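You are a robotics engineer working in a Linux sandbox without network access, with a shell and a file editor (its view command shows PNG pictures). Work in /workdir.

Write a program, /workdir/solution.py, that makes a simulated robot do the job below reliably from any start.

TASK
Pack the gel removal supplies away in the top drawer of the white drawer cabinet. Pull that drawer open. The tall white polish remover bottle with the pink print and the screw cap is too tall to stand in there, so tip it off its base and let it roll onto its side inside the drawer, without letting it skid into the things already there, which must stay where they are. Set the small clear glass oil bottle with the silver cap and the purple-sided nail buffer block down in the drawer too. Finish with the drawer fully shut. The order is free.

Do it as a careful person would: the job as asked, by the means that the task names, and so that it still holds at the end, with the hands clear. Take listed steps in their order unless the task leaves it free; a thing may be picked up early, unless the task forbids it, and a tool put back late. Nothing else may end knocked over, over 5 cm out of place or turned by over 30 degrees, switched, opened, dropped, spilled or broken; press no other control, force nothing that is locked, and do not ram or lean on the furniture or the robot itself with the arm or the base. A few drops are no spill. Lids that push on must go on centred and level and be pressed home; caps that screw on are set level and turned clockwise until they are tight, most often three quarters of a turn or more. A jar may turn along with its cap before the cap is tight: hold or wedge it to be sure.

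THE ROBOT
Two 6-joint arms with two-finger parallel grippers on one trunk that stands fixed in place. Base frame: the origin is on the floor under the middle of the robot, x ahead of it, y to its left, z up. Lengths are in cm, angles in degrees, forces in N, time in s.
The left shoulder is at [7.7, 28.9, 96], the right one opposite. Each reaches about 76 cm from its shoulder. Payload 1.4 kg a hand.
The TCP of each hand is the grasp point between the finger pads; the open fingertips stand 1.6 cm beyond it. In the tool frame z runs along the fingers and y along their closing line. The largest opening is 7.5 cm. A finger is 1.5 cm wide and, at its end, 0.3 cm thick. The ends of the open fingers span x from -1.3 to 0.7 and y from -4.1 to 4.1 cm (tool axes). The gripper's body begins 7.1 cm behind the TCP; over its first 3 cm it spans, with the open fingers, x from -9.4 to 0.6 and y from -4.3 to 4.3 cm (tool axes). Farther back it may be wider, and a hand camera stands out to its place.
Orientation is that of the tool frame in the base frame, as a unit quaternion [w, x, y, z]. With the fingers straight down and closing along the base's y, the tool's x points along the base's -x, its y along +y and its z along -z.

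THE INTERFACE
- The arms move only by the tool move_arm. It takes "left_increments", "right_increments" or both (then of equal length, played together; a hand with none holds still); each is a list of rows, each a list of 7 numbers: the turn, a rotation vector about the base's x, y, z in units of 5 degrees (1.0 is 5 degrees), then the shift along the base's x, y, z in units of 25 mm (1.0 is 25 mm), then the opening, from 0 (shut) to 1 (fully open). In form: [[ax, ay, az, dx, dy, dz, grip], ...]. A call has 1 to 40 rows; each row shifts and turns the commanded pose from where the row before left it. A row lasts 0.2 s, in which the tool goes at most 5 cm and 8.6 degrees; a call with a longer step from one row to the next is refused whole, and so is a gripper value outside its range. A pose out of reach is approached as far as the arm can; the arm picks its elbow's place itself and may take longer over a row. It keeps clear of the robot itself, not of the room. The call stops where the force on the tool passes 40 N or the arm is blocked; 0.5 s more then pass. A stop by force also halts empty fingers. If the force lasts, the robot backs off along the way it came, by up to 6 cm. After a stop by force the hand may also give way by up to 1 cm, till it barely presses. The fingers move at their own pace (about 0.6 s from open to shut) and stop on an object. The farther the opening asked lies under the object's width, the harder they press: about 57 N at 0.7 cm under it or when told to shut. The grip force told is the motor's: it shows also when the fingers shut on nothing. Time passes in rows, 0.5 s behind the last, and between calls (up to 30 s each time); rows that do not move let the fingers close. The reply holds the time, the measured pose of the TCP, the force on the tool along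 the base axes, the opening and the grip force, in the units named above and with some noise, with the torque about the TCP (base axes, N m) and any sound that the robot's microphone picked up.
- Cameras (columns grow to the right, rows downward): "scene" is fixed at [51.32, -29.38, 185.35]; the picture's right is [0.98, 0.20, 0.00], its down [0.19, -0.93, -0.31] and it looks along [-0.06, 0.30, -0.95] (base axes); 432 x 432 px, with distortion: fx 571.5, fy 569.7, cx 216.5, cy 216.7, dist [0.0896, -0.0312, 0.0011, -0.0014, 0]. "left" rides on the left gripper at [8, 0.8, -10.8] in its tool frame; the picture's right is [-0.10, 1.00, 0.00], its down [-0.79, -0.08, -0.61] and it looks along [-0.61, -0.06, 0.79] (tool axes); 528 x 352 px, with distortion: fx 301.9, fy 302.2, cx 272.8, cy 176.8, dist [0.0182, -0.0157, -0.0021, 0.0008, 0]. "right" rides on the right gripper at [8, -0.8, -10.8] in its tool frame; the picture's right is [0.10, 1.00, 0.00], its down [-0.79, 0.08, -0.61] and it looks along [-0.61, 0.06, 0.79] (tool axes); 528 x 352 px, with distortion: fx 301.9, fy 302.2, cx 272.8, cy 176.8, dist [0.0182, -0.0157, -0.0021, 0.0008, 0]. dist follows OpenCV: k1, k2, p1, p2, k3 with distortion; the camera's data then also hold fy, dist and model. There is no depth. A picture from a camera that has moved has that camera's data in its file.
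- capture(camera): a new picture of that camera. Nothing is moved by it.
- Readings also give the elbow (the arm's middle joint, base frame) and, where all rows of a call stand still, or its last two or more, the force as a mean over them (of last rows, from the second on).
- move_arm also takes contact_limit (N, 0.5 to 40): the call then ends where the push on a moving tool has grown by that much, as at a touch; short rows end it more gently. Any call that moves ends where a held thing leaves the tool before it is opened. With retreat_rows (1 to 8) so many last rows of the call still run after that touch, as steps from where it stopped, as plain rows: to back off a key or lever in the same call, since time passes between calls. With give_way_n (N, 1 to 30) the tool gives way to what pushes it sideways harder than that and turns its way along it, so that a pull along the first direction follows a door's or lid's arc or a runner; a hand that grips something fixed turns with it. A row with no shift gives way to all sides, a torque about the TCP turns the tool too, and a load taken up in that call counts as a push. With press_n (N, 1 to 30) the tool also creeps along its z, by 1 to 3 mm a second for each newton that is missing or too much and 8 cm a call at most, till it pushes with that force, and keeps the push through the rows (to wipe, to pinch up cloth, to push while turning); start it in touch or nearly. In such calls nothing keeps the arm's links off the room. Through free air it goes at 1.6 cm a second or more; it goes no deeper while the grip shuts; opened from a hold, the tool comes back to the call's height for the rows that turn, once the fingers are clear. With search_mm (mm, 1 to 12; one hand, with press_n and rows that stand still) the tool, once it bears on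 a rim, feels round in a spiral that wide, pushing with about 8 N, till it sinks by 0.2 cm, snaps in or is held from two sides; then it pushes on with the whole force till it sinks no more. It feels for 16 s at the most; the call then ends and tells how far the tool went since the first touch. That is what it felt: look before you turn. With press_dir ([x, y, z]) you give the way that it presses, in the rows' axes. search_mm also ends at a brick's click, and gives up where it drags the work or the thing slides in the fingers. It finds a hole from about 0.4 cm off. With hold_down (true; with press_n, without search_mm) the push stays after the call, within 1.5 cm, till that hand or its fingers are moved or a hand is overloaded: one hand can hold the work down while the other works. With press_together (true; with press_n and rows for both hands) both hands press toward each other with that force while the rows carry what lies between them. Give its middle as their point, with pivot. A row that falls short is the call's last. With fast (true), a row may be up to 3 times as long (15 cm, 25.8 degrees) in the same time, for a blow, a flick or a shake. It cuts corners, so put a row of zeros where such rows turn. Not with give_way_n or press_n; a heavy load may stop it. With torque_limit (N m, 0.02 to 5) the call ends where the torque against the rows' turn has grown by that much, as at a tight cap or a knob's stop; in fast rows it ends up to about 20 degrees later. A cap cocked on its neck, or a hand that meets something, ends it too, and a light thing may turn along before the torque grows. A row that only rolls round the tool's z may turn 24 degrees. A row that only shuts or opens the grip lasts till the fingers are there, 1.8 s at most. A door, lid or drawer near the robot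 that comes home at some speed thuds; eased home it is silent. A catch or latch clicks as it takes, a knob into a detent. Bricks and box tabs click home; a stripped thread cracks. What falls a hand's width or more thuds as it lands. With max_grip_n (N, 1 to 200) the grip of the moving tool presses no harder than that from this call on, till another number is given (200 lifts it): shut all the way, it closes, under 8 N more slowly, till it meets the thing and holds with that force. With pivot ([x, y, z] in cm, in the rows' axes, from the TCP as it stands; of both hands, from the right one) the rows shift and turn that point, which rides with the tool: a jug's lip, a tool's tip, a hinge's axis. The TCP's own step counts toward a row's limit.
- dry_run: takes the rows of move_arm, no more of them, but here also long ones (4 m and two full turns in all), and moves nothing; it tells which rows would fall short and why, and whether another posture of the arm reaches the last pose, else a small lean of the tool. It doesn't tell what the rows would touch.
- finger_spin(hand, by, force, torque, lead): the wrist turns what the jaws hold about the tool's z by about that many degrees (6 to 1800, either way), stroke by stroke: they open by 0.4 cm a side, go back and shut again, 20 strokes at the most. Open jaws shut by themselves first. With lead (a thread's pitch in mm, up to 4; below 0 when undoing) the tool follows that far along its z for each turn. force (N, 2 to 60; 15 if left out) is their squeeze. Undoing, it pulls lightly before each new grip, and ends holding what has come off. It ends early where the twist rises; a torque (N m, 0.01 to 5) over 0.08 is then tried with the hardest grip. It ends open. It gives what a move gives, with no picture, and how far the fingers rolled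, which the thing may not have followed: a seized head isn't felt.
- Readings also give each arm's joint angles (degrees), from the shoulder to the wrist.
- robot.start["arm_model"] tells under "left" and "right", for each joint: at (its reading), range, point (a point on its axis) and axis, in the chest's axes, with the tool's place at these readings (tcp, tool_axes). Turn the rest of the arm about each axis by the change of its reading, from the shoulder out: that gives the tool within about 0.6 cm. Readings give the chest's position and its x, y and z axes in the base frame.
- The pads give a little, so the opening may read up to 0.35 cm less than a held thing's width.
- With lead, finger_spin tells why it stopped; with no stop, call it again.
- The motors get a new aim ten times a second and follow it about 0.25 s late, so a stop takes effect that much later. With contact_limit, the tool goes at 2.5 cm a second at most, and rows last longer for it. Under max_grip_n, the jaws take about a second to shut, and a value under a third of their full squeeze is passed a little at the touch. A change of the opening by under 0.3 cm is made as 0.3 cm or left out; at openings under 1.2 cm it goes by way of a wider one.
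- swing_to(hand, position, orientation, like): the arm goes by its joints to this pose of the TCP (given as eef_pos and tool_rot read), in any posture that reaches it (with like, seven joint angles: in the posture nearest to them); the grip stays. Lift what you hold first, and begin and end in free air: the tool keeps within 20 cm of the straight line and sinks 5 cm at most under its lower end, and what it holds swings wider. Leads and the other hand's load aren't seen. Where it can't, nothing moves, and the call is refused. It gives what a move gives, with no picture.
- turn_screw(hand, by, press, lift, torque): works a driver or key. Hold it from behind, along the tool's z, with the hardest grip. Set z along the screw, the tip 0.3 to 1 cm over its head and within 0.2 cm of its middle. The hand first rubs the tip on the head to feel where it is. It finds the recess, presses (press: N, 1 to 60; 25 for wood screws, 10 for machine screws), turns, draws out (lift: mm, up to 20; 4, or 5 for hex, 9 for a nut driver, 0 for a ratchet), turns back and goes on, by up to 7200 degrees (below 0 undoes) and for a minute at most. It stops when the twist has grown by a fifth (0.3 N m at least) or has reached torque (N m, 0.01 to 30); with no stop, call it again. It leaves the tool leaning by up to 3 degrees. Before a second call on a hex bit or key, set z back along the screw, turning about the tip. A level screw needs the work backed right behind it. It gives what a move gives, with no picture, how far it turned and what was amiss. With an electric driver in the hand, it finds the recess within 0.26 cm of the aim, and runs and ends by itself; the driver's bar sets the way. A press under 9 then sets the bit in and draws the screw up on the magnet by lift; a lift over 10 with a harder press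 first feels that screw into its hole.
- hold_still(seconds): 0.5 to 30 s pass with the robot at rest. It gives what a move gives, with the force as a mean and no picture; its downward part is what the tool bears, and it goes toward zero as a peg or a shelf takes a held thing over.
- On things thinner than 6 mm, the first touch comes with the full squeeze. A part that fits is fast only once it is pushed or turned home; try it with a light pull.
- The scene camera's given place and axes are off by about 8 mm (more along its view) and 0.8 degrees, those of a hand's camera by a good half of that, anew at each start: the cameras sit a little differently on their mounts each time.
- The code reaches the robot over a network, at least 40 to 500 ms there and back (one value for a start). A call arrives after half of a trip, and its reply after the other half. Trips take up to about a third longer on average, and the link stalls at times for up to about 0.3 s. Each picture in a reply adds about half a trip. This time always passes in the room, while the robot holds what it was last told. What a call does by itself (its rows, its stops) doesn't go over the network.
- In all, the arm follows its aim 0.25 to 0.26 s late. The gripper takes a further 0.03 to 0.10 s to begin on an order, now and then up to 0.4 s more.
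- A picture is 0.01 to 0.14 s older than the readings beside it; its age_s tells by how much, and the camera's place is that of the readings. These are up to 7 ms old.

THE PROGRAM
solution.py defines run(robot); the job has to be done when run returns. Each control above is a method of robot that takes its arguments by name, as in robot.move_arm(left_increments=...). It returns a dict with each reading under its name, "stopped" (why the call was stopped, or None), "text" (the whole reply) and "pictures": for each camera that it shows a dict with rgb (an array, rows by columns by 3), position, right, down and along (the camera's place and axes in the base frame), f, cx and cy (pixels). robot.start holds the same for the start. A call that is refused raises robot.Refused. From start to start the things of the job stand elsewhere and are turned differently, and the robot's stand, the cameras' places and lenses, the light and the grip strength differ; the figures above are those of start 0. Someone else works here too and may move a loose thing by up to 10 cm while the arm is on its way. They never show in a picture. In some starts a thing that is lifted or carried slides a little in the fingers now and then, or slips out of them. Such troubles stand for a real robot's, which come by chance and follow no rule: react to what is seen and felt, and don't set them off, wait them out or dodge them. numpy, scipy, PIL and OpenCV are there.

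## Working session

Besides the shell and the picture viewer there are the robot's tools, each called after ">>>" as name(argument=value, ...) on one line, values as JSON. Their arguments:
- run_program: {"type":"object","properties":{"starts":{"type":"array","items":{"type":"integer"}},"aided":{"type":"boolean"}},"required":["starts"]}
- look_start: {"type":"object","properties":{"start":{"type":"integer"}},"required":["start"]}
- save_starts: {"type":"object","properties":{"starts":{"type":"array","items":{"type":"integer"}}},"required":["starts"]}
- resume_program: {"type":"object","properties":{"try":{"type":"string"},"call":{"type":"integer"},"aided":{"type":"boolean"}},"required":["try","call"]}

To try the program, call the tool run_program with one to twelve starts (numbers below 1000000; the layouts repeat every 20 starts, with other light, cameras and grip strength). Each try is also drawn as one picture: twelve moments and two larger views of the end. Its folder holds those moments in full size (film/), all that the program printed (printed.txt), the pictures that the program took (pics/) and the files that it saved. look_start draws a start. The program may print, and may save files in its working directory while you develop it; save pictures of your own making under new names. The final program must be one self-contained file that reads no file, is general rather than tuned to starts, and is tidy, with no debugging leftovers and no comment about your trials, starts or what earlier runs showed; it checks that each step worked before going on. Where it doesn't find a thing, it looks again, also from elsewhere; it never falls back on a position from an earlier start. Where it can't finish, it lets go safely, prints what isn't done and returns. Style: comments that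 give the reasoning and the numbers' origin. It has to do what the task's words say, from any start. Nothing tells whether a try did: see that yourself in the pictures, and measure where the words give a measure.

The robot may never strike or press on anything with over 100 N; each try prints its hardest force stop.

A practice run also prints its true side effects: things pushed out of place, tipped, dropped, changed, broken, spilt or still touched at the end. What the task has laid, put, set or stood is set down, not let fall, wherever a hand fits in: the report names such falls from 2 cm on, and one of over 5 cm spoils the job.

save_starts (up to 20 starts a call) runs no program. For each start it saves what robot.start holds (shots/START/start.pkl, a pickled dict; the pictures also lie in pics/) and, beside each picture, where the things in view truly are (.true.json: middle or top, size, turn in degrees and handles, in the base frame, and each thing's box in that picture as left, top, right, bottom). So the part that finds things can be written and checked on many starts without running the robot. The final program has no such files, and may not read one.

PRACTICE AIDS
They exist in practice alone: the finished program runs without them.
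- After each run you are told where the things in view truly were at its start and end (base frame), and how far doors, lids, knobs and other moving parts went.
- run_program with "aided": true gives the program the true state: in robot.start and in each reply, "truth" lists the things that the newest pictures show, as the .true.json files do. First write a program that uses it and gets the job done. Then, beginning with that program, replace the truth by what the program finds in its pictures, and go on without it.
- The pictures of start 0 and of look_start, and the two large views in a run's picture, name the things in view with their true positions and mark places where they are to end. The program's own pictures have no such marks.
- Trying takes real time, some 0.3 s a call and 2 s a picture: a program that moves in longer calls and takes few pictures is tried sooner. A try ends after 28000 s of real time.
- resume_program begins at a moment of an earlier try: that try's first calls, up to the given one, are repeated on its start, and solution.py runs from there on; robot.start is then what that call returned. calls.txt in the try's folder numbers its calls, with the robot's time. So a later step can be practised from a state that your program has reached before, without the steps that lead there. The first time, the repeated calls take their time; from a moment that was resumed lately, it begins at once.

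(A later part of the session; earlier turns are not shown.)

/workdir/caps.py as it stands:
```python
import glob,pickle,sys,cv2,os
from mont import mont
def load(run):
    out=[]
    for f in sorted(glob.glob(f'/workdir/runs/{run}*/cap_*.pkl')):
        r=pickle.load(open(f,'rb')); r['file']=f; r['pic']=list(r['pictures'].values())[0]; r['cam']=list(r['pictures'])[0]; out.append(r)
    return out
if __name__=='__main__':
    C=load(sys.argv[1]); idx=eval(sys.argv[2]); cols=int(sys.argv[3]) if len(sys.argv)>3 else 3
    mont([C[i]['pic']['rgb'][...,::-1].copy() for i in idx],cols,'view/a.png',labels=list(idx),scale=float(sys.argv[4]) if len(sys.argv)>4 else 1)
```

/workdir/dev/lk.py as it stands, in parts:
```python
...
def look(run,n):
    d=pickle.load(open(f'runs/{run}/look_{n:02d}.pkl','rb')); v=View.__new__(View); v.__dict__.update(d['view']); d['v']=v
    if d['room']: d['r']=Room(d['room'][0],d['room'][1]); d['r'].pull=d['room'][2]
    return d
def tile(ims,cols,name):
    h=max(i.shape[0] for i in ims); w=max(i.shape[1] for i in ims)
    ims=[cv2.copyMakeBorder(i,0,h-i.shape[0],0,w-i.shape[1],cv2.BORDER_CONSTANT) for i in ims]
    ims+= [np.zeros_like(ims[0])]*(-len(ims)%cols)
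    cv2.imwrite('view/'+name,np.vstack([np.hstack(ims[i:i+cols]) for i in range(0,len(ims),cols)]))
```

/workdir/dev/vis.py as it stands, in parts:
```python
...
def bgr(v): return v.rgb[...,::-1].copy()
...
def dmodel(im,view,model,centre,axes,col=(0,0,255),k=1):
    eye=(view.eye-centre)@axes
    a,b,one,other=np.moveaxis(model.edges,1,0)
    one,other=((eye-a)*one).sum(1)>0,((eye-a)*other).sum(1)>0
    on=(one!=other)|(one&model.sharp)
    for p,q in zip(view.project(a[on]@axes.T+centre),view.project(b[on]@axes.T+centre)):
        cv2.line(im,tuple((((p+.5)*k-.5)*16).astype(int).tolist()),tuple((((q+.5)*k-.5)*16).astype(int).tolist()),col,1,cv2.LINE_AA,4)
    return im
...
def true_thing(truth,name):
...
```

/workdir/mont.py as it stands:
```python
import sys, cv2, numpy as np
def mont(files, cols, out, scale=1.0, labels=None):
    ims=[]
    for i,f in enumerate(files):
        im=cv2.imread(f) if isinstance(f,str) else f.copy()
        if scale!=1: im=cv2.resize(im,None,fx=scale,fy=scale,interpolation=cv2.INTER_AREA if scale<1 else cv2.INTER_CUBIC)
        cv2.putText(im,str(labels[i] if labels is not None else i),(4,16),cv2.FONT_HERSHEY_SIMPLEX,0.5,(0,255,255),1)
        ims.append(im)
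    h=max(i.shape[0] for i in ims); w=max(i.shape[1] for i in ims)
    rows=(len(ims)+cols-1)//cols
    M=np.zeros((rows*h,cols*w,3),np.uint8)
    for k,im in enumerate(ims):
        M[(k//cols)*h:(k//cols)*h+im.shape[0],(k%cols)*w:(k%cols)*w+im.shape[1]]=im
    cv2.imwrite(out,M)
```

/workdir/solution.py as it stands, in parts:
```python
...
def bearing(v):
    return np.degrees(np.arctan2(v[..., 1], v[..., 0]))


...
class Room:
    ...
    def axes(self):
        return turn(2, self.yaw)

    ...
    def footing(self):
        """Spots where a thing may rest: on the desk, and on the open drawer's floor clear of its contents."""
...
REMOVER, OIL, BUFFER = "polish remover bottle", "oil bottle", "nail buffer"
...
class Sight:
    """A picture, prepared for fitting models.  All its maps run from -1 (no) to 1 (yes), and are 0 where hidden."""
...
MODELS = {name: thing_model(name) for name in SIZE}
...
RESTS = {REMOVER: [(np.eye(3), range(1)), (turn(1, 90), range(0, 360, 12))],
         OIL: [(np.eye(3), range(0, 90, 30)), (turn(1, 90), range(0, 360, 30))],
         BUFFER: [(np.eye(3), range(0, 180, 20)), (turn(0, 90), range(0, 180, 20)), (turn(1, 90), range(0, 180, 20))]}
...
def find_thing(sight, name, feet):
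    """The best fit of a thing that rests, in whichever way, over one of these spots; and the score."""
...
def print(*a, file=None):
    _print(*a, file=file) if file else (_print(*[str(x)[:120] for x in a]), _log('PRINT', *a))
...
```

View /workdir/runs/048_start143/film.png

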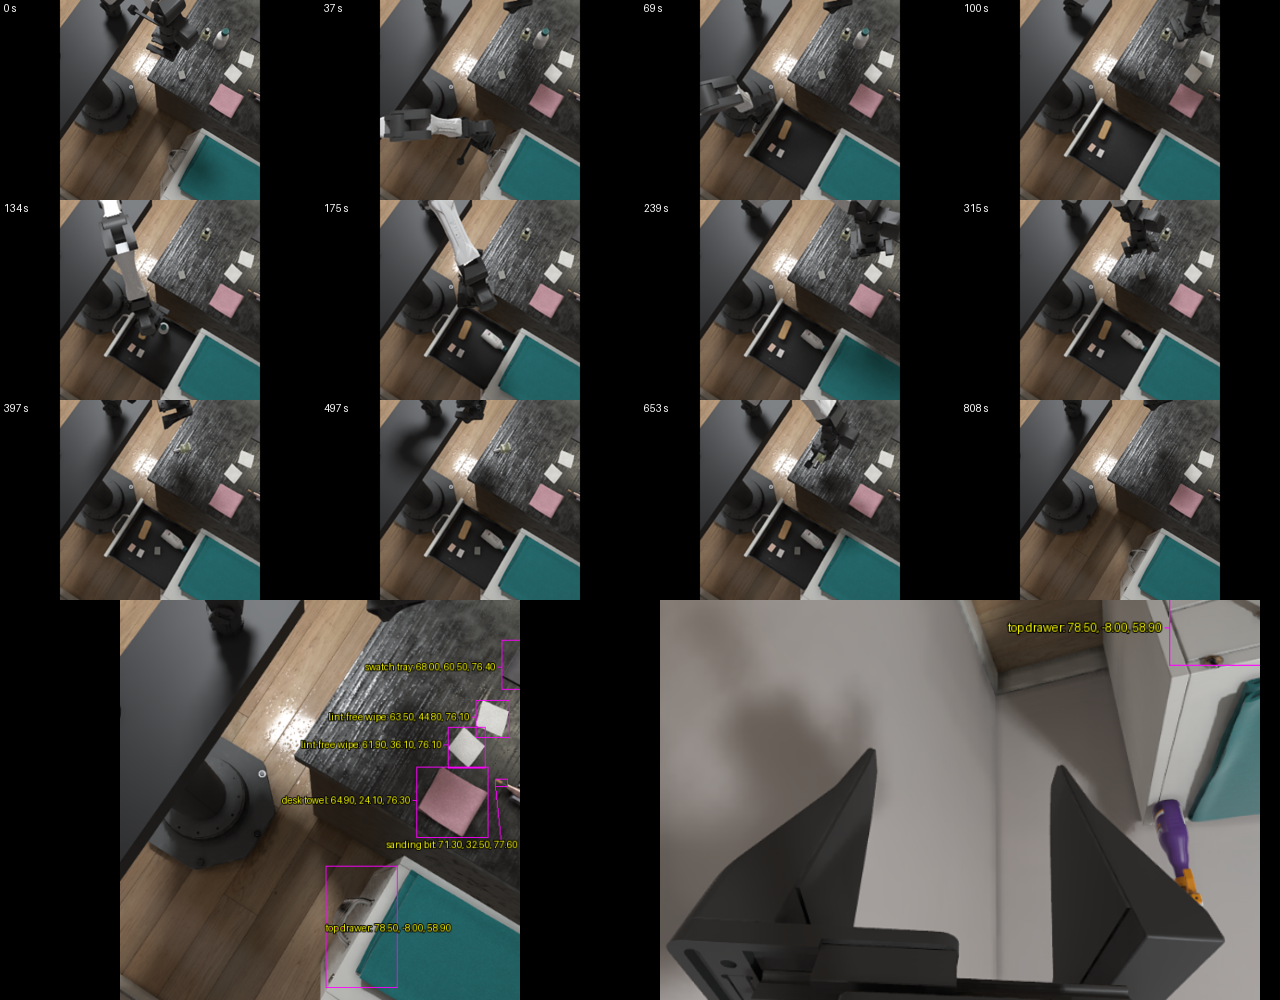

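```bash
cd /workdir && cat src/50_sight.py src/55_find.py
```

```text
# --------------------------------------------------------------------------
# Seeing.  Furniture and things are found by moving a model of them until its
# outline lies on the picture's edges and its faces on the right colours.
# --------------------------------------------------------------------------


def blurred(image, sigma):
    return cv2.GaussianBlur(np.asarray(image, np.float32), (0, 0), sigma)


def ramp(x, low, high):
    """From -1 at low to 1 at high."""
    return np.clip(2 * (x - low) / (high - low) - 1, -1, 1)


def tints(rgb):
    """Log ratios of red and of blue to green, with the camera's colour cast taken out.

    The robot, the desk and the cabinet are all neutral, so the commonest tint near neutral is the cast.
    """
    log = np.log(blurred(rgb, 1.0) + 8)
    red, blue = log[..., 0] - log[..., 1], log[..., 2] - log[..., 1]
    lit = (rgb[..., 1] > 25) & (rgb.max(-1) < 245)
    counts = np.histogram2d(red[lit], blue[lit], 81, [(-0.405, 0.405)] * 2)[0]
    a, b = grid(*[np.linspace(-0.4, 0.4, 81)] * 2)
    cast = (blurred(counts, 2.5).ravel() * np.exp(-(a * a + b * b) / (2 * 0.17 ** 2))).argmax()
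    return red - a[cast], blue - b[cast]


class Model:
    """What a picture shows of a body: short pieces of its edges, and spots of colour (own frame)."""

    def __init__(self, step, own=None):
        self.step = step
        self.own = own                          # a colour that ends at the body's outline
        self.edges = np.zeros((0, 4, 3))        # the two ends, and the normals of the faces on either side
        self.sharp = np.zeros(0, bool)          # a crease shows from anywhere, a soft edge only as outline
        self.spots = {}                         # by colour: place, and normal times area

    def line(self, a, b, one, other=None):
        """An edge between two faces, or a line drawn on one."""
        ends = np.linspace(a, b, 1 + max(1, round(np.linalg.norm(np.subtract(b, a)) / self.step)))
        pieces = np.stack(np.broadcast_arrays(ends[:-1], ends[1:], one, one if other is None else other), 1)
        self.edges = np.concatenate([self.edges, pieces])
        self.sharp = np.r_[self.sharp, [other is None or np.dot(one, other) < 0.5] * len(pieces)]

    def face(self, corners, colour=None):
        """Four corners, anticlockwise as seen from outside.  Returns the normal."""
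        a, b, c, d = np.array(corners, float)
        area = np.cross(c - a, d - b) / 2
        if colour:
            counts = [max(1, round(np.linalg.norm(side) / self.step / 1.5)) for side in (b - a, d - a)]
            s, t = (x[:, None] for x in grid(*[(np.arange(n) + 0.5) / n for n in counts]))
            places = (1 - t) * (a + s * (b - a)) + t * (d + s * (c - d))
            spots = np.stack(np.broadcast_arrays(places, area / len(places)), 1)
            self.spots[colour] = np.concatenate([self.spots.get(colour, np.zeros((0, 2, 3))), spots])
        return unit(area)

    def loft(self, rings, colours):
        """A closed body over rings of corners; colours are those of its base, its bands and its top."""
        rings = np.array(rings, float)
        rings = np.concatenate([0 * rings[:1] + rings[0].mean(0), rings, 0 * rings[:1] + rings[-1].mean(0)])
        bands, corners = range(len(rings) - 1), range(rings.shape[1])
        normals = [[self.face([rings[k, i - 1], rings[k, i], rings[k + 1, i], rings[k + 1, i - 1]], colours[k])
                    for i in corners] for k in bands]
        for k, i in itertools.product(bands[1:], corners):
            if normals[k - 1][i] @ (rings[k + 1, i] - rings[k, i]) < 0:      # a hollow edge is mostly hidden
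                self.line(rings[k, i - 1], rings[k, i], normals[k - 1][i], normals[k][i])
            if k < bands[-1]:
                self.line(rings[k, i - 1], rings[k + 1, i - 1], normals[k][i - 1], normals[k][i])


class Sight:
    """A picture, prepared for fitting models.  All its maps run from -1 (no) to 1 (yes), and are 0 where hidden."""

    def __init__(self, view, furniture=False):
        self.view = view
        rgb = blurred(view.rgb, 0.8)
        gy, gx = np.gradient(rgb, axis=(0, 1))
        xx, yy, xy = (gx * gx).sum(-1), (gy * gy).sum(-1), (gx * gy).sum(-1)
        # Contrast counts only up to a little over the grain, so that faint edges weigh as much as harsh ones.
        light = rgb.mean(-1)
        faint = 3 * np.median(xx + yy) + (0.02 * light) ** 2 + 0.5
        crest = (xx + yy + cv2.dilate(xx + yy, np.ones((5, 5), np.uint8))) / 2
        red, blue = tints(view.rgb)
        if furniture:
            # The folds of the teal towel run beside the cabinet's edges and would be taken for them.
            faint[cv2.dilate(np.uint8(red < -0.2), np.ones((5, 5), np.uint8)) > 0] = np.inf
        else:
            # The shading on a round body runs beside its outline, but unlike an edge it outlasts blurring.
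            faint += 2 * (blurred(gx, 3) ** 2 + blurred(gy, 3) ** 2).sum(-1)
        neutral = ramp(np.hypot(red, blue), 0.25, 0.1)
        olive = np.maximum(-blue - 2.0 * np.abs(red), 0)
        maps = {"edge": np.stack([yy - xx, -2 * xy], -1) / (crest + faint)[..., None],      # twice the edge's angle
                "teal": ramp(-red, 0.04, 0.3),
                "purple": ramp(np.minimum(np.minimum(blue, 2 * blue - red), 2.5 * red), -0.05, 0.2),
                "olive": ramp(olive - 0.7 * blurred(olive, 30), 0.0, 0.09),     # the lamp's broad glare is olive too
                "neutral": neutral,
                "white": np.minimum(neutral, ramp(light, 45, 105)),
                "grey": np.minimum(np.minimum(neutral, ramp(light, 40, 80)),
                                   ramp(blurred(np.sqrt(xx + yy), 1.0) / (light + 20), 0.08, 0.02)),
                "shown": np.ones_like(light)}
        self.maps = {(key, 0): np.float32((image.T * view.clear.T).T) for key, image in maps.items()}

    def at(self, key, pixels, blur=0):
        if (key, blur) not in self.maps:
            gain = blur if key == "edge" else 1.0       # blurring dilutes a thin line
            self.maps[key, blur] = gain * blurred(self.maps[key, 0], blur)
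        return self.view.sample(np.ascontiguousarray(self.maps[key, blur]), pixels)

    def match(self, model, centre, axes, blur, unseen=0.4):
        """How well a model fits at a stack of poses: the mean answers of its edges and of each colour.

        What is out of sight answers 0, with the weight unseen.
        """
        count = len(centre)
        eye = ((self.view.eye - centre)[:, None] @ axes)[:, 0]

        def mean(pose, pixels, answers, weights, least):
            counted = weights * (unseen + (1 - unseen) * self.at("shown", pixels))
            return np.bincount(pose, weights * answers, count) / (np.bincount(pose, counted, count) + least)

        def pixels_of(points, pose, which):
            return self.view.project((points @ np.swapaxes(axes, 1, 2))[pose, which] + centre[pose])

        start, end, *normals = np.moveaxis(model.edges, 1, 0)
        one, other = (eye @ normal.T > (start * normal).sum(1) for normal in normals)
        pose, which = np.nonzero((one != other) | (one & model.sharp))
        a, b = pixels_of(start, pose, which), pixels_of(end, pose, which)
        x, y = (b - a).T
        c, s = self.at("edge", (a + b) / 2, blur).T
        length = np.hypot(x, y) + 1e-6
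        found = {"edge": mean(pose, (a + b) / 2, (c * (x * x - y * y) + s * 2 * x * y) / length ** 2, length, 1.0)}
        if model.own:
            pixels = pixels_of((start + end) / 2 + 0.35 * unit(sum(normals)), pose, which)
            outline = length * (one != other)[pose, which]
            found["round it"] = mean(pose, pixels, -self.at(model.own, pixels, blur), outline, 1.0)
        for colour, spots in model.spots.items():
            place, area = np.moveaxis(spots, 1, 0)
            facing = (eye @ area.T - (place * area).sum(1)) / np.linalg.norm(eye, axis=1, keepdims=True)
            pose, which = np.nonzero(facing > 0)
            pixels = pixels_of(place, pose, which)
            # Less than about a square centimetre of a colour says little either way.
            found[colour] = mean(pose, pixels, self.at(colour, pixels, blur), facing[pose, which], 0.7)
        return found

    def score(self, *placed, **options):
        """Edges and colours in one number, 1 at best.  Edges weigh more, for the light changes them less."""
        found = self.match(*placed, **options)
        edge = found.pop("edge")
        return 0.65 * edge + 0.35 * np.mean(list(found.values()), 0) if found else edge


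def evolve(score, guess, spread, blur):
    """The parameters x near a guess that give the best score(x, blur), and that score.

    A cloud of tries follows its best members and takes their shape, while the picture goes from
    blurred to sharp.  x is expected within about spread of the guess; farther off it has to fit better to win.
    """
    rng = np.random.default_rng(0)
    mean, shape = np.zeros(len(guess)), np.eye(len(guess))
    x = np.concatenate([[mean], rng.normal(size=(300, len(guess)))])
    weights = np.log(20.5 / np.arange(1, 21))
    weights /= weights.sum()
    for blur in np.repeat(np.geomspace(blur, 1.2, 5).round(1), 4):
        value = score(guess + x * spread, blur) - 0.003 * (x * x).sum(1)
        elite = x[np.argsort(-value)[:20]]
        shape = 0.2 * shape + 0.8 * ((elite - mean).T * weights) @ (elite - mean) + 1e-5 * np.eye(len(guess))
        mean = weights @ elite
        x = np.concatenate([elite[:1], rng.multivariate_normal(mean, shape, 160)])
    return guess + elite[0] * spread, value.max()


def search(score, seeds, spread, blur, count=3):
    """As evolve, from the best few of many seeds that lie well apart."""
    values = np.concatenate([score(part, blur) for part in np.array_split(seeds, 1 + len(seeds) // 2000)])
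    least, fits = min(values.max(), 0.6 * values.max()), []
    while len(fits) < count and values.max() >= least:
        guess = seeds[values.argmax()]
        fits.append(evolve(score, guess, spread, blur))
        values[np.linalg.norm((seeds - guess) / spread, axis=1) < 3.0] = -np.inf
    return max(fits, key=lambda fit: fit[1])


def find_mount(view, gap):
    """How far a hand's camera (given in the tool's frame) sits off its place, from its own fingers; and the score."""
    # One finger's outline as traced in the camera's picture: x, thickness and z.
    outline = [(-3.93, 0, -3.2), (-0.95, 0, 1.2), (0.6, 0.14, 1.77), (0.6, 0.8, -1.2),
               (0.6, 2.35, -5.0), (0.6, 2.35, -6.26), (-1.5, 2.45, -6.26)]
    model, sight = Model(0.5), Sight(view)
    for side, (a, b) in itertools.product((-1, 1), zip(outline, outline[1:])):
        model.line(*(np.add([a, b], (0, gap / 2, 0)) * (1, side, 1)), (1, 0, 0))
    across = np.arange(-1.2, 1.21, 0.12)
    x, value = search(lambda x, blur: sight.score(model, -x @ view.axes.T, turn(2, 0 * x[:, 0]), blur),
                      np.stack(grid(across, across, np.arange(-2, 2.1, 0.25)), -1), (0.1, 0.1, 0.2), 2.5)
    return view.axes @ x, value


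# --------------------------------------------------------------------------
# Finding the three things.  Their profiles were traced in close pictures.
# --------------------------------------------------------------------------


def circle(radius, z, corners=16):
    return radius * heading(np.arange(corners) * 360 / corners) + z * UP


def oblong(a, b, z, bevel=0.0):
    """The corners of a level rectangle with half sides a and b."""
    half = [(a, b - bevel), (a - bevel, b), (bevel - a, b), (-a, b - bevel)] if bevel else [(a, b), (-a, b)]
    return np.array([(s * x, s * y, z) for s in (1, -1) for x, y in half])


def thing_model(name):
    """Profiles are pairs of a radius, or half a width, and a height over the base."""
    model = Model(1.0) if name == REMOVER else Model(0.6, "olive" if name == OIL else "grey")
    base = -SIZE[name][2] / 2
    if name == REMOVER:
        profile = [(1.9, 0), (2.4, 0.5), (2.4, 9), (1.95, 9.9), (1.25, 11.2), (1.25, 11.8), (1.35, 11.8), (1.35, 13.6)]
        model.loft([circle(r, base + z) for r, z in profile], ["white"] * 4 + [None] * 3 + ["teal"] * 2)
        # The label's pink line tells the range from close by, where the base is out of the picture.
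        ring = circle(2.4, base + 8.05)
        for a, b in zip(ring, np.roll(ring, 1, 0)):
            model.line(a, b, unit((a + b) * (1, 1, 0)))
    elif name == OIL:
        profile = [(1.75, 0.0), (1.75, 3.7), (1.4, 4.25)]
        model.loft([oblong(r, r, base + z, 0.35) for r, z in profile], ["olive", "olive", "olive", None])
        model.loft([circle(0.85, base + z, 12) for z in (4.4, 7.2)], [None, "neutral", "neutral"])
    else:
        model.loft([oblong(1.8, 1.35, z) for z in (base, -base)], ["grey", "purple", "grey"])
    return model


MODELS = {name: thing_model(name) for name in SIZE}
# How each can rest, with the bearings that look different.
RESTS = {REMOVER: [(np.eye(3), range(1)), (turn(1, 90), range(0, 360, 12))],
         OIL: [(np.eye(3), range(0, 90, 30)), (turn(1, 90), range(0, 360, 30))],
         BUFFER: [(np.eye(3), range(0, 180, 20)), (turn(0, 90), range(0, 180, 20)), (turn(1, 90), range(0, 180, 20))]}
# Points on each whose colour gives it away.  The oil's cap may hide one of its points, but not both.
MARKS = {REMOVER: ([(0, 0, 6.0)], "teal"), OIL: ([(1, 1, -1.8), (-1, -1, -1.8)], "olive"),
         BUFFER: ([(0, 0, 0.3)], "grey")}
# Chance fits on the desk's clutter stay under these scores; a thing in plain sight scores 0.1 to 0.2 more.
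SURE = {REMOVER: 0.34, OIL: 0.32, BUFFER: 0.35}
FLOOR_CELL = 0.25       # the drawer's floor is mapped about as finely as a picture from 45 cm shows it


def find_thing(sight, name, feet):
    """The best fit of a thing that rests, in whichever way, over one of these spots; and the score."""
    best = None, 0.0
    marks, colour = MARKS[name]
    for odd, (rest, bearings) in enumerate(RESTS[name]):
        def placed(x):
            return x[:, :3], turn(0, x[:, 3]) @ turn(1, x[:, 4]) @ turn(2, x[:, 5]) @ rest

        spot, way = grid(range(len(feet)), bearings)
        seeds = np.c_[feet[spot.astype(int)] + UP * (np.abs(rest[2]) @ SIZE[name]) / 2, 0 * way, 0 * way, way]
        pixels = sight.view.project(seeds[:, None, :3] + marks @ np.swapaxes(placed(seeds)[1], 1, 2))
        likely = np.where(sight.view.shows(pixels), sight.at(colour, pixels, 1.5), -1).max(1)
        seeds = seeds[np.argsort(-likely)[:min(6000, (likely > -0.8).sum())]]
        if not len(seeds):
            continue
        scale = sight.view.focal[0] / np.linalg.norm(seeds[:, :3] - sight.view.eye, axis=1).min()      # pixels per cm
        # The camera's own height and lean are a little uncertain, so the thing's are left as free.
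        x, value = search(lambda x, blur: sight.score(MODELS[name], *placed(x), blur), seeds,
                          (0.7, 0.7, 0.6, 1.5, 1.5, 10.0), np.clip(0.3 * scale, 1.5, 5.0).round(1), 4)
        # Standing on its base is the likeliest, so another way has to fit clearly better.
        value -= 0.04 * bool(odd)
        if value > best[1] and np.abs(seeds[:, 2] - x[2]).min() < 2.8:
            best = Thing(name, x[:3], turn(2, x[5]) @ rest), value
    return best


def share_in_sight(view, thing):
    """How much of a thing lies in the picture and isn't hidden by the fingers."""
    return view.shows(view.project(thing.centre + MODELS[thing.name].edges[:, 0] @ thing.axes.T)).mean()


def find_contents(view, room):
    """Boxes round whatever else stands out from the open drawer's dark floor; and where the floor was in sight."""
    view, cell = copy.copy(view), FLOOR_CELL
    for body in room.drawer_parts()[0], room.box(FRONT_U, 30, -CABINET_HALF, CABINET_HALF, GAP_TOP_Z, CABINET_Z):
        view.hide(body.corners(), 6)
    for thing in room.things.values():
        view.hide(thing.box().corners(), 8)
    us = np.arange(INSIDE_U + 1, INSIDE_U + INSIDE_LENGTH, cell) - room.pull
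    vs = np.arange(0.5 - INSIDE_HALF, INSIDE_HALF - 0.5, cell)
    floor = np.stack(grid(us, vs, [DRAWER_Z + 2.0]), -1).reshape(len(us), len(vs), 3)
    pixels = view.project(room.to_base(floor))
    shown = view.shows(pixels) & (floor[..., 0] < FRONT_U - 1)
    if not shown.any():
        return [], shown
    light = view.sample(blurred(view.rgb.max(-1), 1.0), pixels)
    # The floor's stains are up to 1.6 times as light as the floor; the things are at least twice as light.
    bright = np.uint8(shown & (light > 1.6 * np.median(light[shown]) + 15))
    boxes = []
    for outline in cv2.findContours(bright, cv2.RETR_EXTERNAL, cv2.CHAIN_APPROX_SIMPLE)[0]:
        if cv2.contourArea(outline) * cell ** 2 > 2.0:
            (v, u), (wide, long), angle = cv2.minAreaRect(outline)
            # A single picture tells no height; the tallest of them, the brush, is 3.5 cm high.
            middle = room.to_base([us[0] + u * cell, vs[0] + v * cell, DRAWER_Z + 1.75])
            boxes.append(Box(middle, (long * cell + 0.4, wide * cell + 0.4, 3.5), room.yaw - angle))
    return boxes, shown
```

```bash
cd /workdir && cat src/30_room.py; cat dev/s18.py; cat dev/trace.py | head -150
```

```text
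# --------------------------------------------------------------------------
# The furniture, in the room's frame: the origin is on the floor under the
# middle of the shut top drawer's handle, u runs into the cabinet, v to its
# left.  The measures were taken from pictures of the furniture; where it
# stands is found anew in every run.
# --------------------------------------------------------------------------

HANDLE_Z = 60.7
FRONT_U = 4.3               # the cabinet's front, behind the handle's bar
CABINET_HALF = 18.0
CABINET_Z = 67.9
GAP_TOP_Z = 65.9            # the dark gap over the top drawer; five more drawers follow
GAP_PITCH = 10.6
GAP_HALF = 15.65            # the gaps beside the drawers
INSIDE_U = 6.0              # the inside of the shut drawer begins here
INSIDE_LENGTH = 44.0
INSIDE_HALF = 14.0
CATCH = 2.0                 # the drawer's catch holds over this much of its way
DRAWER_Z = 56.55
DRAWER_RIM_Z = 64.0
DESK_Z = 76.0
DESK_U = -28.0              # the desk's front edge
DESK_V = 22.8               # its edge beside the cabinet
WALL_V = -56.0

# The robot's plate, shoulders, pedestal and mast (base frame: x, y and z ranges), as dry_run bounds them.
TRUNK = [(-6, 16.3, -42.5, 42.5, 79.6, 90), (1, 14, 24.5, 35.5, 90, 99), (1, 14, -35.5, -24.5, 90, 99),
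         (0, 10, -6.5, 6.5, 0, 80), (-5, 1, -3, 3, 90, 150)]


class Box:
    """An upright box, turned by yaw about the vertical (base frame)."""

    def __init__(self, centre, size, yaw=0.0):
        self.centre = np.array(centre, float)
        self.half = np.array(size, float) / 2
        self.yaw = float(yaw)

    def distance(self, points):
        """Signed distance of points from the box."""
        d = np.abs((points - self.centre) @ turn(2, self.yaw)) - self.half
        return np.sqrt((np.maximum(d, 0) ** 2).sum(-1)) + np.minimum(d.max(-1), 0)

    def corners(self):
        return self.centre + (np.stack(grid(*[(-1, 1)] * 3), -1) * self.half) @ turn(2, self.yaw).T


TRUNK_BOXES = [Box(np.add(t[0::2], t[1::2]) / 2, np.subtract(t[1::2], t[0::2])) for t in TRUNK]


class UnknownRoom:
    """Till the furniture is found, the hands stay about as high as they start."""

    def supports(self):
        return [Box((0, 0, 0), (400, 400, 2 * 90))]

    def obstacles(self, without=()):
        return TRUNK_BOXES


class Room:
    """Where the furniture stands, how far the drawer is out, and what lies about."""

    def __init__(self, origin, yaw):
        self.origin = np.array([origin[0], origin[1], 0.0])
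        self.yaw = float(yaw)
        self.pull = 0.0
        self.things = {}        # the things to pack, by name
        self.missing = {}       # those that have to be looked for, with where they last were, if anywhere
        self.contents = []      # boxes round what was in the drawer already
        self.leeway = 0.0       # how far the hand may nudge one of the things to pack, to get at another

    @property
    def axes(self):
        return turn(2, self.yaw)

    def to_base(self, points):
        return np.asarray(points, float) @ self.axes.T + self.origin

    def to_room(self, points):
        return (np.asarray(points, float) - self.origin) @ self.axes

    def box(self, *ranges):
        low, high = np.array(ranges[0::2], float), np.array(ranges[1::2], float)
        return Box(self.to_base((low + high) / 2), high - low, self.yaw)

    def supports(self):
        """What things stand on.  Fingertips have to come close to these."""
        return [self.box(DESK_U, 60, DESK_V, 160, 0, DESK_Z),
                self.box(1, 60, DESK_V + 3, 160, 0, DESK_Z + 2.5),      # towel, wipes and drill lie back there
                self.box(INSIDE_U - self.pull, 10, -INSIDE_HALF, INSIDE_HALF, 55.5, DRAWER_Z)]

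    def drop(self, points):
        """How far points lie over what is under them: a support, or else the floor."""
        ground = [np.where(b.distance(points * (1, 1, 0) + b.centre * UP) < 0, b.centre[2] + b.half[2], 0.0)
                  for b in self.supports()]
        return points[..., 2] - np.max(ground, 0)

    def drawer_parts(self):
        front = FRONT_U - self.pull
        return [self.box(front, INSIDE_U - self.pull, -GAP_HALF, GAP_HALF, 55.5, GAP_TOP_Z),
                self.box(front - 4.4, front, -6.3, 6.3, HANDLE_Z - 0.6, HANDLE_Z + 0.8),
                self.box(front, 10, INSIDE_HALF, INSIDE_HALF + 0.6, 55.5, DRAWER_RIM_Z),
                self.box(front, 10, -INSIDE_HALF - 0.6, -INSIDE_HALF, 55.5, DRAWER_RIM_Z)]

    def fixtures(self):
        return [self.box(FRONT_U, 55, -CABINET_HALF, CABINET_HALF, 0, CABINET_Z),
                self.box(FRONT_U + 2.5, 55, -CABINET_HALF, CABINET_HALF, 0, CABINET_Z + 4),  # with its towels
                self.box(-0.6, FRONT_U, -6.3, 6.3, 0, HANDLE_Z - GAP_PITCH + 1),             # the lower handles
                self.box(-200, 200, WALL_V - 10, WALL_V, 0, 250), *TRUNK_BOXES]

    def obstacles(self, without=()):
        """All but the supports.  without may name things, and "drawer" for all that moves with it."""
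        boxes = self.fixtures() + [t.box(self.leeway) for name, t in self.things.items()
                                   if name not in without and not ("drawer" in without and self.in_drawer(t.centre))]
        # What is missing may stand anywhere on the desk.
        boxes += [self.box(DESK_U, 60, DESK_V, 160, 0, DESK_Z + max(SIZE[name])) for name in self.missing]
        return boxes if "drawer" in without else boxes + self.drawer_parts() + self.contents

    def in_drawer(self, point):
        u, v, z = self.to_room(point)
        return abs(v) < INSIDE_HALF and 0 < u + self.pull - INSIDE_U < INSIDE_LENGTH and DRAWER_Z - 2 < z < GAP_TOP_Z

    def slide(self, pull):
        """The drawer has moved, with all that is in it."""
        for body in self.contents + [t for t in self.things.values() if self.in_drawer(t.centre)]:
            body.centre += (self.pull - pull) * self.axes[:, 0]
        self.pull = pull

    def footing(self):
        """Spots where a thing may rest: on the desk, and on the open drawer's floor clear of its contents."""
        desk = grid(np.arange(DESK_U, 25, 0.8), np.arange(DESK_V, 78, 0.8), [DESK_Z])
        floor = grid(np.arange(INSIDE_U - self.pull + 1, FRONT_U + 2, 0.8), np.arange(-12.8, 13, 0.8), [DRAWER_Z])
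        feet = self.to_base(np.c_[desk, floor].T)
        for box in self.contents:
            feet = feet[box.distance(feet) > 0.5]
        return feet

    def lose(self, name, near=None):
        self.things.pop(name, None)
        self.missing[name] = near

    def note(self, thing):
        """Enter a thing as found, resting on the desk or the drawer's floor."""
        ground = DESK_Z if thing.centre[2] > DESK_Z - 4 else DRAWER_Z
        self.things[thing.name] = Thing(thing.name, [*thing.centre[:2], ground + thing.height / 2], thing.axes)
        self.missing.pop(thing.name, None)


# --------------------------------------------------------------------------
# The things to pack.  A thing's own z runs from its base to its top.
# --------------------------------------------------------------------------

REMOVER, OIL, BUFFER = "polish remover bottle", "oil bottle", "nail buffer"
SIZE = {REMOVER: (4.8, 4.8, 13.6), OIL: (3.5, 3.5, 7.2), BUFFER: (3.6, 2.7, 1.3)}
SYMMETRY = {REMOVER: 1, OIL: 90, BUFFER: 180}       # standing, it looks the same after so many degrees


class Thing:
    """One of the three things: the middle of its bounding box and its own axes (base frame)."""

    def __init__(self, name, centre, axes):
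        self.name = name
        self.size = np.array(SIZE[name])
        self.centre = np.array(centre, float)
        self.axes = np.array(axes, float)

    @property
    def lying(self):
        return self.name != BUFFER and self.axes[2, 2] < 0.7

    @property
    def height(self):
        return self.size[np.abs(self.axes[2]).argmax()]

    def box(self, shrunk=0.0):
        standing = np.abs(self.axes[2]).argmax()
        a, b = [i for i in range(3) if i != standing]
        return Box(self.centre, self.size[[a, b, standing]] - 2 * shrunk, bearing(self.axes[:, a]))

    def balls(self):
        """Centres (base frame) and radii of balls that cover the thing."""
        radius = np.hypot(*self.size[:2]) / 2 if self.name != REMOVER else self.size[0] / 2 + 0.3
        reach = max(self.size[2] / 2 - radius / 2, 0)
        along = np.linspace(-reach, reach, 1 + int(2 * reach / radius))
        return self.centre + along[:, None] * self.axes[:, 2], np.full(len(along), radius)


from lk import *
ims=[]
for a in sys.argv[1:]:
    run,n,name=a.split(','); name={'o':OIL,'r':REMOVER,'b':BUFFER}[name]
    d=look(run,int(n)); t=true_thing(d['truth'],name); v=d['v']; S=Sight(v)
    feet=d['r'].footing(); feet=feet[np.linalg.norm((feet-t.centre)[:,:2],axis=1)<15]
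    f,s=find_thing(S,name,feet); im=bgr(v)
    dmodel(im,v,MODELS[name],t.centre,t.axes,(0,255,0)); dmodel(im,v,MODELS[name],f.centre,f.axes,(0,0,255)); ims.append(im); print(s,f.centre-t.centre, 'yaw',bearing(f.axes[:,0]),bearing(t.axes[:,0]))
tile(ims,2,'a.png')


# ---- development tracing (not part of the final program)
import pickle, time
np.set_printoptions(precision=2, suppress=True, linewidth=200)
_J = {}
def _log(*a):
    with open('log.txt', 'a') as f: print('%.0f' % _J['job'].hand.readings['time_s'] if _J else '', *a, file=f)
def _rr(p): return _J['job'].room.to_room(p)
def _wrap(cls, name, before=None, after=None):
    f = getattr(cls, name) if cls else globals()[name]
    def g(*a, **k):
        if before: before(*a, **k)
        t0 = time.process_time(); r = f(*a, **k)
        if after: after(r, time.process_time() - t0, *a, **k)
        return r
    if cls: setattr(cls, name, g)
    else: globals()[name] = g
def _looked(v, dt, h):
    _J['n'] = _J.get('n', -1) + 1; j = _J['job']
    pickle.dump(dict(view=vars(v), room=j.room and (j.room.origin, j.room.yaw, j.room.pull), hand=h.name, pose=h.pose(), step=_J.get('step'), truth=_J.get('truth')), open('look_%02d.pkl' % _J['n'], 'wb'))
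    _log('look', _J['n'], h.name, 'at', _rr(h.pose()[0]) if j.room else '', 'z', h.pose()[1][:, 2])
_wrap(Job, '__init__', after=lambda r, dt, s, robot: (_J.update(job=s), _log('mounts', [h.mount for h in s.hands])))
_wrap(Hand, 'look', after=_looked)
class _Robot:
    def __init__(s, r): s.r = r; s.start = r.start; s.Refused = r.Refused; s.move_arm = r.move_arm
    def capture(s, camera):
        x = s.r.capture(camera=camera); _J['truth'] = x.get('truth'); return x
_run = run
def run(robot): _run(_Robot(robot))
def _err(t):
    n = {REMOVER: 'polish remover bottle', OIL: 'cuticle oil bottle', BUFFER: 'nail buffer'}[t.name]
    x = next((x for x in _J.get('truth') or [] if x['name'] == n and (t.name != BUFFER or abs(x['size'][1] - 2.7) < .01)), None)
    return ('err', t.centre - x['centre'] - (x['tilt'] < 45) * UP * (SIZE[t.name][2] - x['size'][2]) / 2, 'tilt', x['tilt']) if x else ()
def _errh(s):
    x = next((x for x in _J.get('truth') or [] if x['name'] == 'top drawer'), None)
    return ('true handle', _rr(x['handles'][0]), x['now']) if x else ()
_wrap(Job, 'attempt', lambda s, about, step: (_J.update(step=about), _log('==', about)), lambda r, dt, s, about, step: _log('== done' if r else '== FAILED', about, 'cpu %.0f' % dt, 'pull %.1f' % s.room.pull if s.room else '', {n[:3]: (_rr(t.centre), t.lying) for n, t in s.room.things.items()} if s.room else ''))
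_wrap(Job, 'next_step', after=lambda r, dt, s: _log('planned in %.1f' % dt))
_wrap(Job, 'plan_for', after=lambda c, dt, s, name: _log('plan', name, 'cost %.1f' % c.cost, c.hand and (c.hand.name, c.R[:, 2], c.width, 'lean', c.places.lean, 'z', round(c.places.centre[0][2]))))
_wrap(Seen, '__init__', after=lambda r, dt, s, *a, **k: _log('  seen %.2f' % s.score, s.shift, to_rotvec(s.turn), 'pull %.1f' % s.pull, *_errh(s)))
_wrap(None, 'find_room', after=lambda r, dt, s: _log('  room %.2f' % r[1], r[0] and (r[0].origin, r[0].yaw)))
_wrap(None, 'find_thing', after=lambda r, dt, s, name, feet: r[0] and r[1] > SURE[name] - .12 and _log('  ', name[:3], '%.2f' % r[1], 'ok' if r[1] > SURE[name] else 'no', _rr(r[0].centre), 'h', r[0].height, 'yaw %.0f' % bearing(r[0].axes[:, 2 if r[0].lying else 0]), 'sight %.2f' % share_in_sight(s.view, r[0]), *_err(r[0])))
_wrap(None, 'find_contents', after=lambda r, dt, v, room: _log('  contents', [(_rr(b.centre)[:2], 2 * b.half[:2]) for b in r[0]]))
_wrap(Hand, 'fingers', after=lambda r, dt, h, *a: _log('fingers', h.name, a, '->', r, 'at', _rr(h.pose()[0]), 'slack', h.slack[:3]))
_wrap(Hand, 'touch_down', after=lambda r, dt, h, p, R: _log('touched', h.pose()[0] - p, 'F', h.read('contact_force')))
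_wrap(Hand, 'send', after=lambda r, dt, h, *a, **k: (r or 'heard' in h.readings['text']) and _log('  SEND', h.name, r, [l[:160] for l in h.readings['text'].split('\n') if not l.startswith(('left_', 'right_', 'chest', 'time_s', 'left joints', 'right joints'))], 'at', _rr(h.pose()[0])))
_wrap(Job, 'let_go', before=lambda s: _J.update(put=s.hand.held(), puth=s.hand.name))
def _puterr(v, dt, h):
    t = _J.pop('put', None)
    if t: _log('  PUT', t.name[:3], _J['puth'], 'meant', _rr(t.centre), 'in' if _J['job'].room.in_drawer(t.centre) else 'desk', *[x @ _J['job'].room.axes if isinstance(x, np.ndarray) else x for x in _err(t)])
_wrap(Hand, 'look', after=_puterr)
_print = print
def print(*a, file=None):
    _print(*a, file=file) if file else (_print(*[str(x)[:120] for x in a]), _log('PRINT', *a))
def _crept(r, dt, h, way, done): _log('crept', r, _J.pop('steps', None))
_wrap(Hand, 'creep', before=lambda *a: _J.update(steps=[]), after=_crept)
def _step(r, dt, h, *a, **k):
    if 'steps' in _J: _J['steps'].append('%.1f/%.0f/%s%s' % (_rr(h.pose()[0])[0], np.linalg.norm(h.read('contact_force')), next((x['now'] for x in h.readings.get('truth') or [] if x['name'] == 'top drawer'), '?'), '!' * ('click' in h.readings['text'])))
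_wrap(Hand, 'send', after=_step)
```

```bash
cd /workdir/dev && cat lk.py | head -40; cat > s30.py <<'E'
from lk import *
import solution as S_
def per_rest(sight,name,feet):
    out=[]; all_=RESTS[name]
    for r in all_:
        S_.RESTS[name]=[r]; out.append(find_thing(sight,name,feet))
    S_.RESTS[name]=all_
    return out
ims=[]
for a in sys.argv[1:]:
    run,n,name=a.split(','); name={'o':OIL,'r':REMOVER,'b':BUFFER}[name]
    d=look(run,int(n)); t=true_thing(d['truth'],name); v=d['v']; S=Sight(v)
    feet=d['r'].footing(); feet=feet[np.linalg.norm((feet-t.centre)[:,:2],axis=1)<15]
    im=bgr(v); dmodel(im,v,MODELS[name],t.centre,t.axes,(0,255,0))
    for (f,s),c in zip(per_rest(S,name,feet),[(0,0,255),(255,128,0),(0,255,255)]):
        if f is None: print(a,None); continue
        dmodel(im,v,MODELS[name],f.centre,f.axes,c); print(a,'%.2f'%s,f.lying,f.centre-t.centre,'yaw %.0f %.0f'%(bearing(f.axes[:,2 if f.lying else 0]),bearing(t.axes[:,2 if t.lying else 0])))
    ims.append(im)
tile(ims,2,'a.png')
E
python s30.py 048_start143,36,o 048_start143,44,o 048_start143,46,o 048_start143,9,r 048_start143,10,r 048_start143,12,r
```

```text
# helpers for look_NN.pkl files
import sys,time,glob,pickle,os; sys.path[:0]=['/workdir/dev','/workdir']
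os.chdir('/workdir')
from vis import *
def look(run,n):
    d=pickle.load(open(f'runs/{run}/look_{n:02d}.pkl','rb')); v=View.__new__(View); v.__dict__.update(d['view']); d['v']=v
    if d['room']: d['r']=Room(d['room'][0],d['room'][1]); d['r'].pull=d['room'][2]
    return d
def tile(ims,cols,name):
    h=max(i.shape[0] for i in ims); w=max(i.shape[1] for i in ims)
    ims=[cv2.copyMakeBorder(i,0,h-i.shape[0],0,w-i.shape[1],cv2.BORDER_CONSTANT) for i in ims]
    ims+= [np.zeros_like(ims[0])]*(-len(ims)%cols)
    cv2.imwrite('view/'+name,np.vstack([np.hstack(ims[i:i+cols]) for i in range(0,len(ims),cols)]))
048_start143,36,o 0.30 False [0.26 0.17 1.21] yaw 44 -133
048_start143,36,o 0.30 False [0.26 0.17 1.21] yaw 44 -133
048_start143,44,o 0.36 False [-0.14 -0.49  2.18] yaw 37 -133
048_start143,44,o 0.36 False [-0.14 -0.49  2.18] yaw 37 -133
048_start143,46,o 0.32 False [0.3  0.33 1.82] yaw 48 -133
048_start143,46,o 0.32 False [0.3  0.33 1.82] yaw 48 -133
048_start143,9,r 0.32 True [ 0.24 -0.17  0.1 ] yaw -7 -7
048_start143,9,r 0.32 True [ 0.24 -0.17  0.1 ] yaw -7 -7
048_start143,10,r 0.24 True [0.23 1.02 0.31] yaw -7 -7
048_start143,10,r 0.24 True [0.23 1.02 0.31] yaw -7 -7
048_start143,12,r 0.50 True [ 0.73 -0.55  0.06] yaw -8 173
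048_start143,12,r 0.50 True [ 0.73 -0.55  0.06] yaw -8 173
```

```bash
cd /workdir/dev && sed -i 's/S_\.RESTS/RESTS/g; /^import solution as S_/d' s30.py && head -12 vis.py; python s30.py 048_start143,36,o 048_start143,44,o 048_start143,46,o 048_start143,9,r 048_start143,10,r 048_start143,12,r
```

```text
import sys,time,glob,pickle,os; sys.path[:0]=['dev','.']
exec(''.join(open(f).read() for f in sorted(glob.glob('src/[1-6]*.py'))))
from caps import load
from mont import mont
np.set_printoptions(precision=2,suppress=True,linewidth=200)
RUNS=sorted(os.path.basename(d) for d in glob.glob('runs/0*') if os.path.exists(d+'/cap_01_scene_parked.pkl'))
def L(run):
    C=[]
    for f in sorted(glob.glob(f'runs/{run}/cap_*.pkl')):
        r=pickle.load(open(f,'rb')); r['pic']=list(r['pictures'].values())[0]; r['cam']=list(r['pictures'])[0]; r['run']=run; C.append(r)
    return C
def pose(c):
048_start143,36,o 0.30 False [0.26 0.17 1.21] yaw 44 -133
048_start143,36,o 0.28 True [3.21 2.27 0.35] yaw 33 -133
048_start143,44,o 0.36 False [-0.14 -0.49  2.18] yaw 37 -133
048_start143,44,o 0.32 True [-0.28 -1.8   0.24] yaw -53 -133
048_start143,46,o 0.32 False [0.3  0.33 1.82] yaw 48 -133
048_start143,46,o 0.27 True [ 1.02 -1.49  0.5 ] yaw -36 -133
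048_start143,9,r 0.13 False [ 0.59 -0.32  4.55] yaw -7 -7
048_start143,9,r 0.36 True [ 0.24 -0.17  0.1 ] yaw -7 -7
048_start143,10,r 0.07 False [2.81 2.24 4.16] yaw 8 -7
048_start143,10,r 0.28 True [0.23 1.02 0.31] yaw -7 -7
048_start143,12,r 0.24 False [-3.19 -0.27  3.6 ] yaw 7 173
048_start143,12,r 0.54 True [ 0.73 -0.55  0.06] yaw -8 173
```

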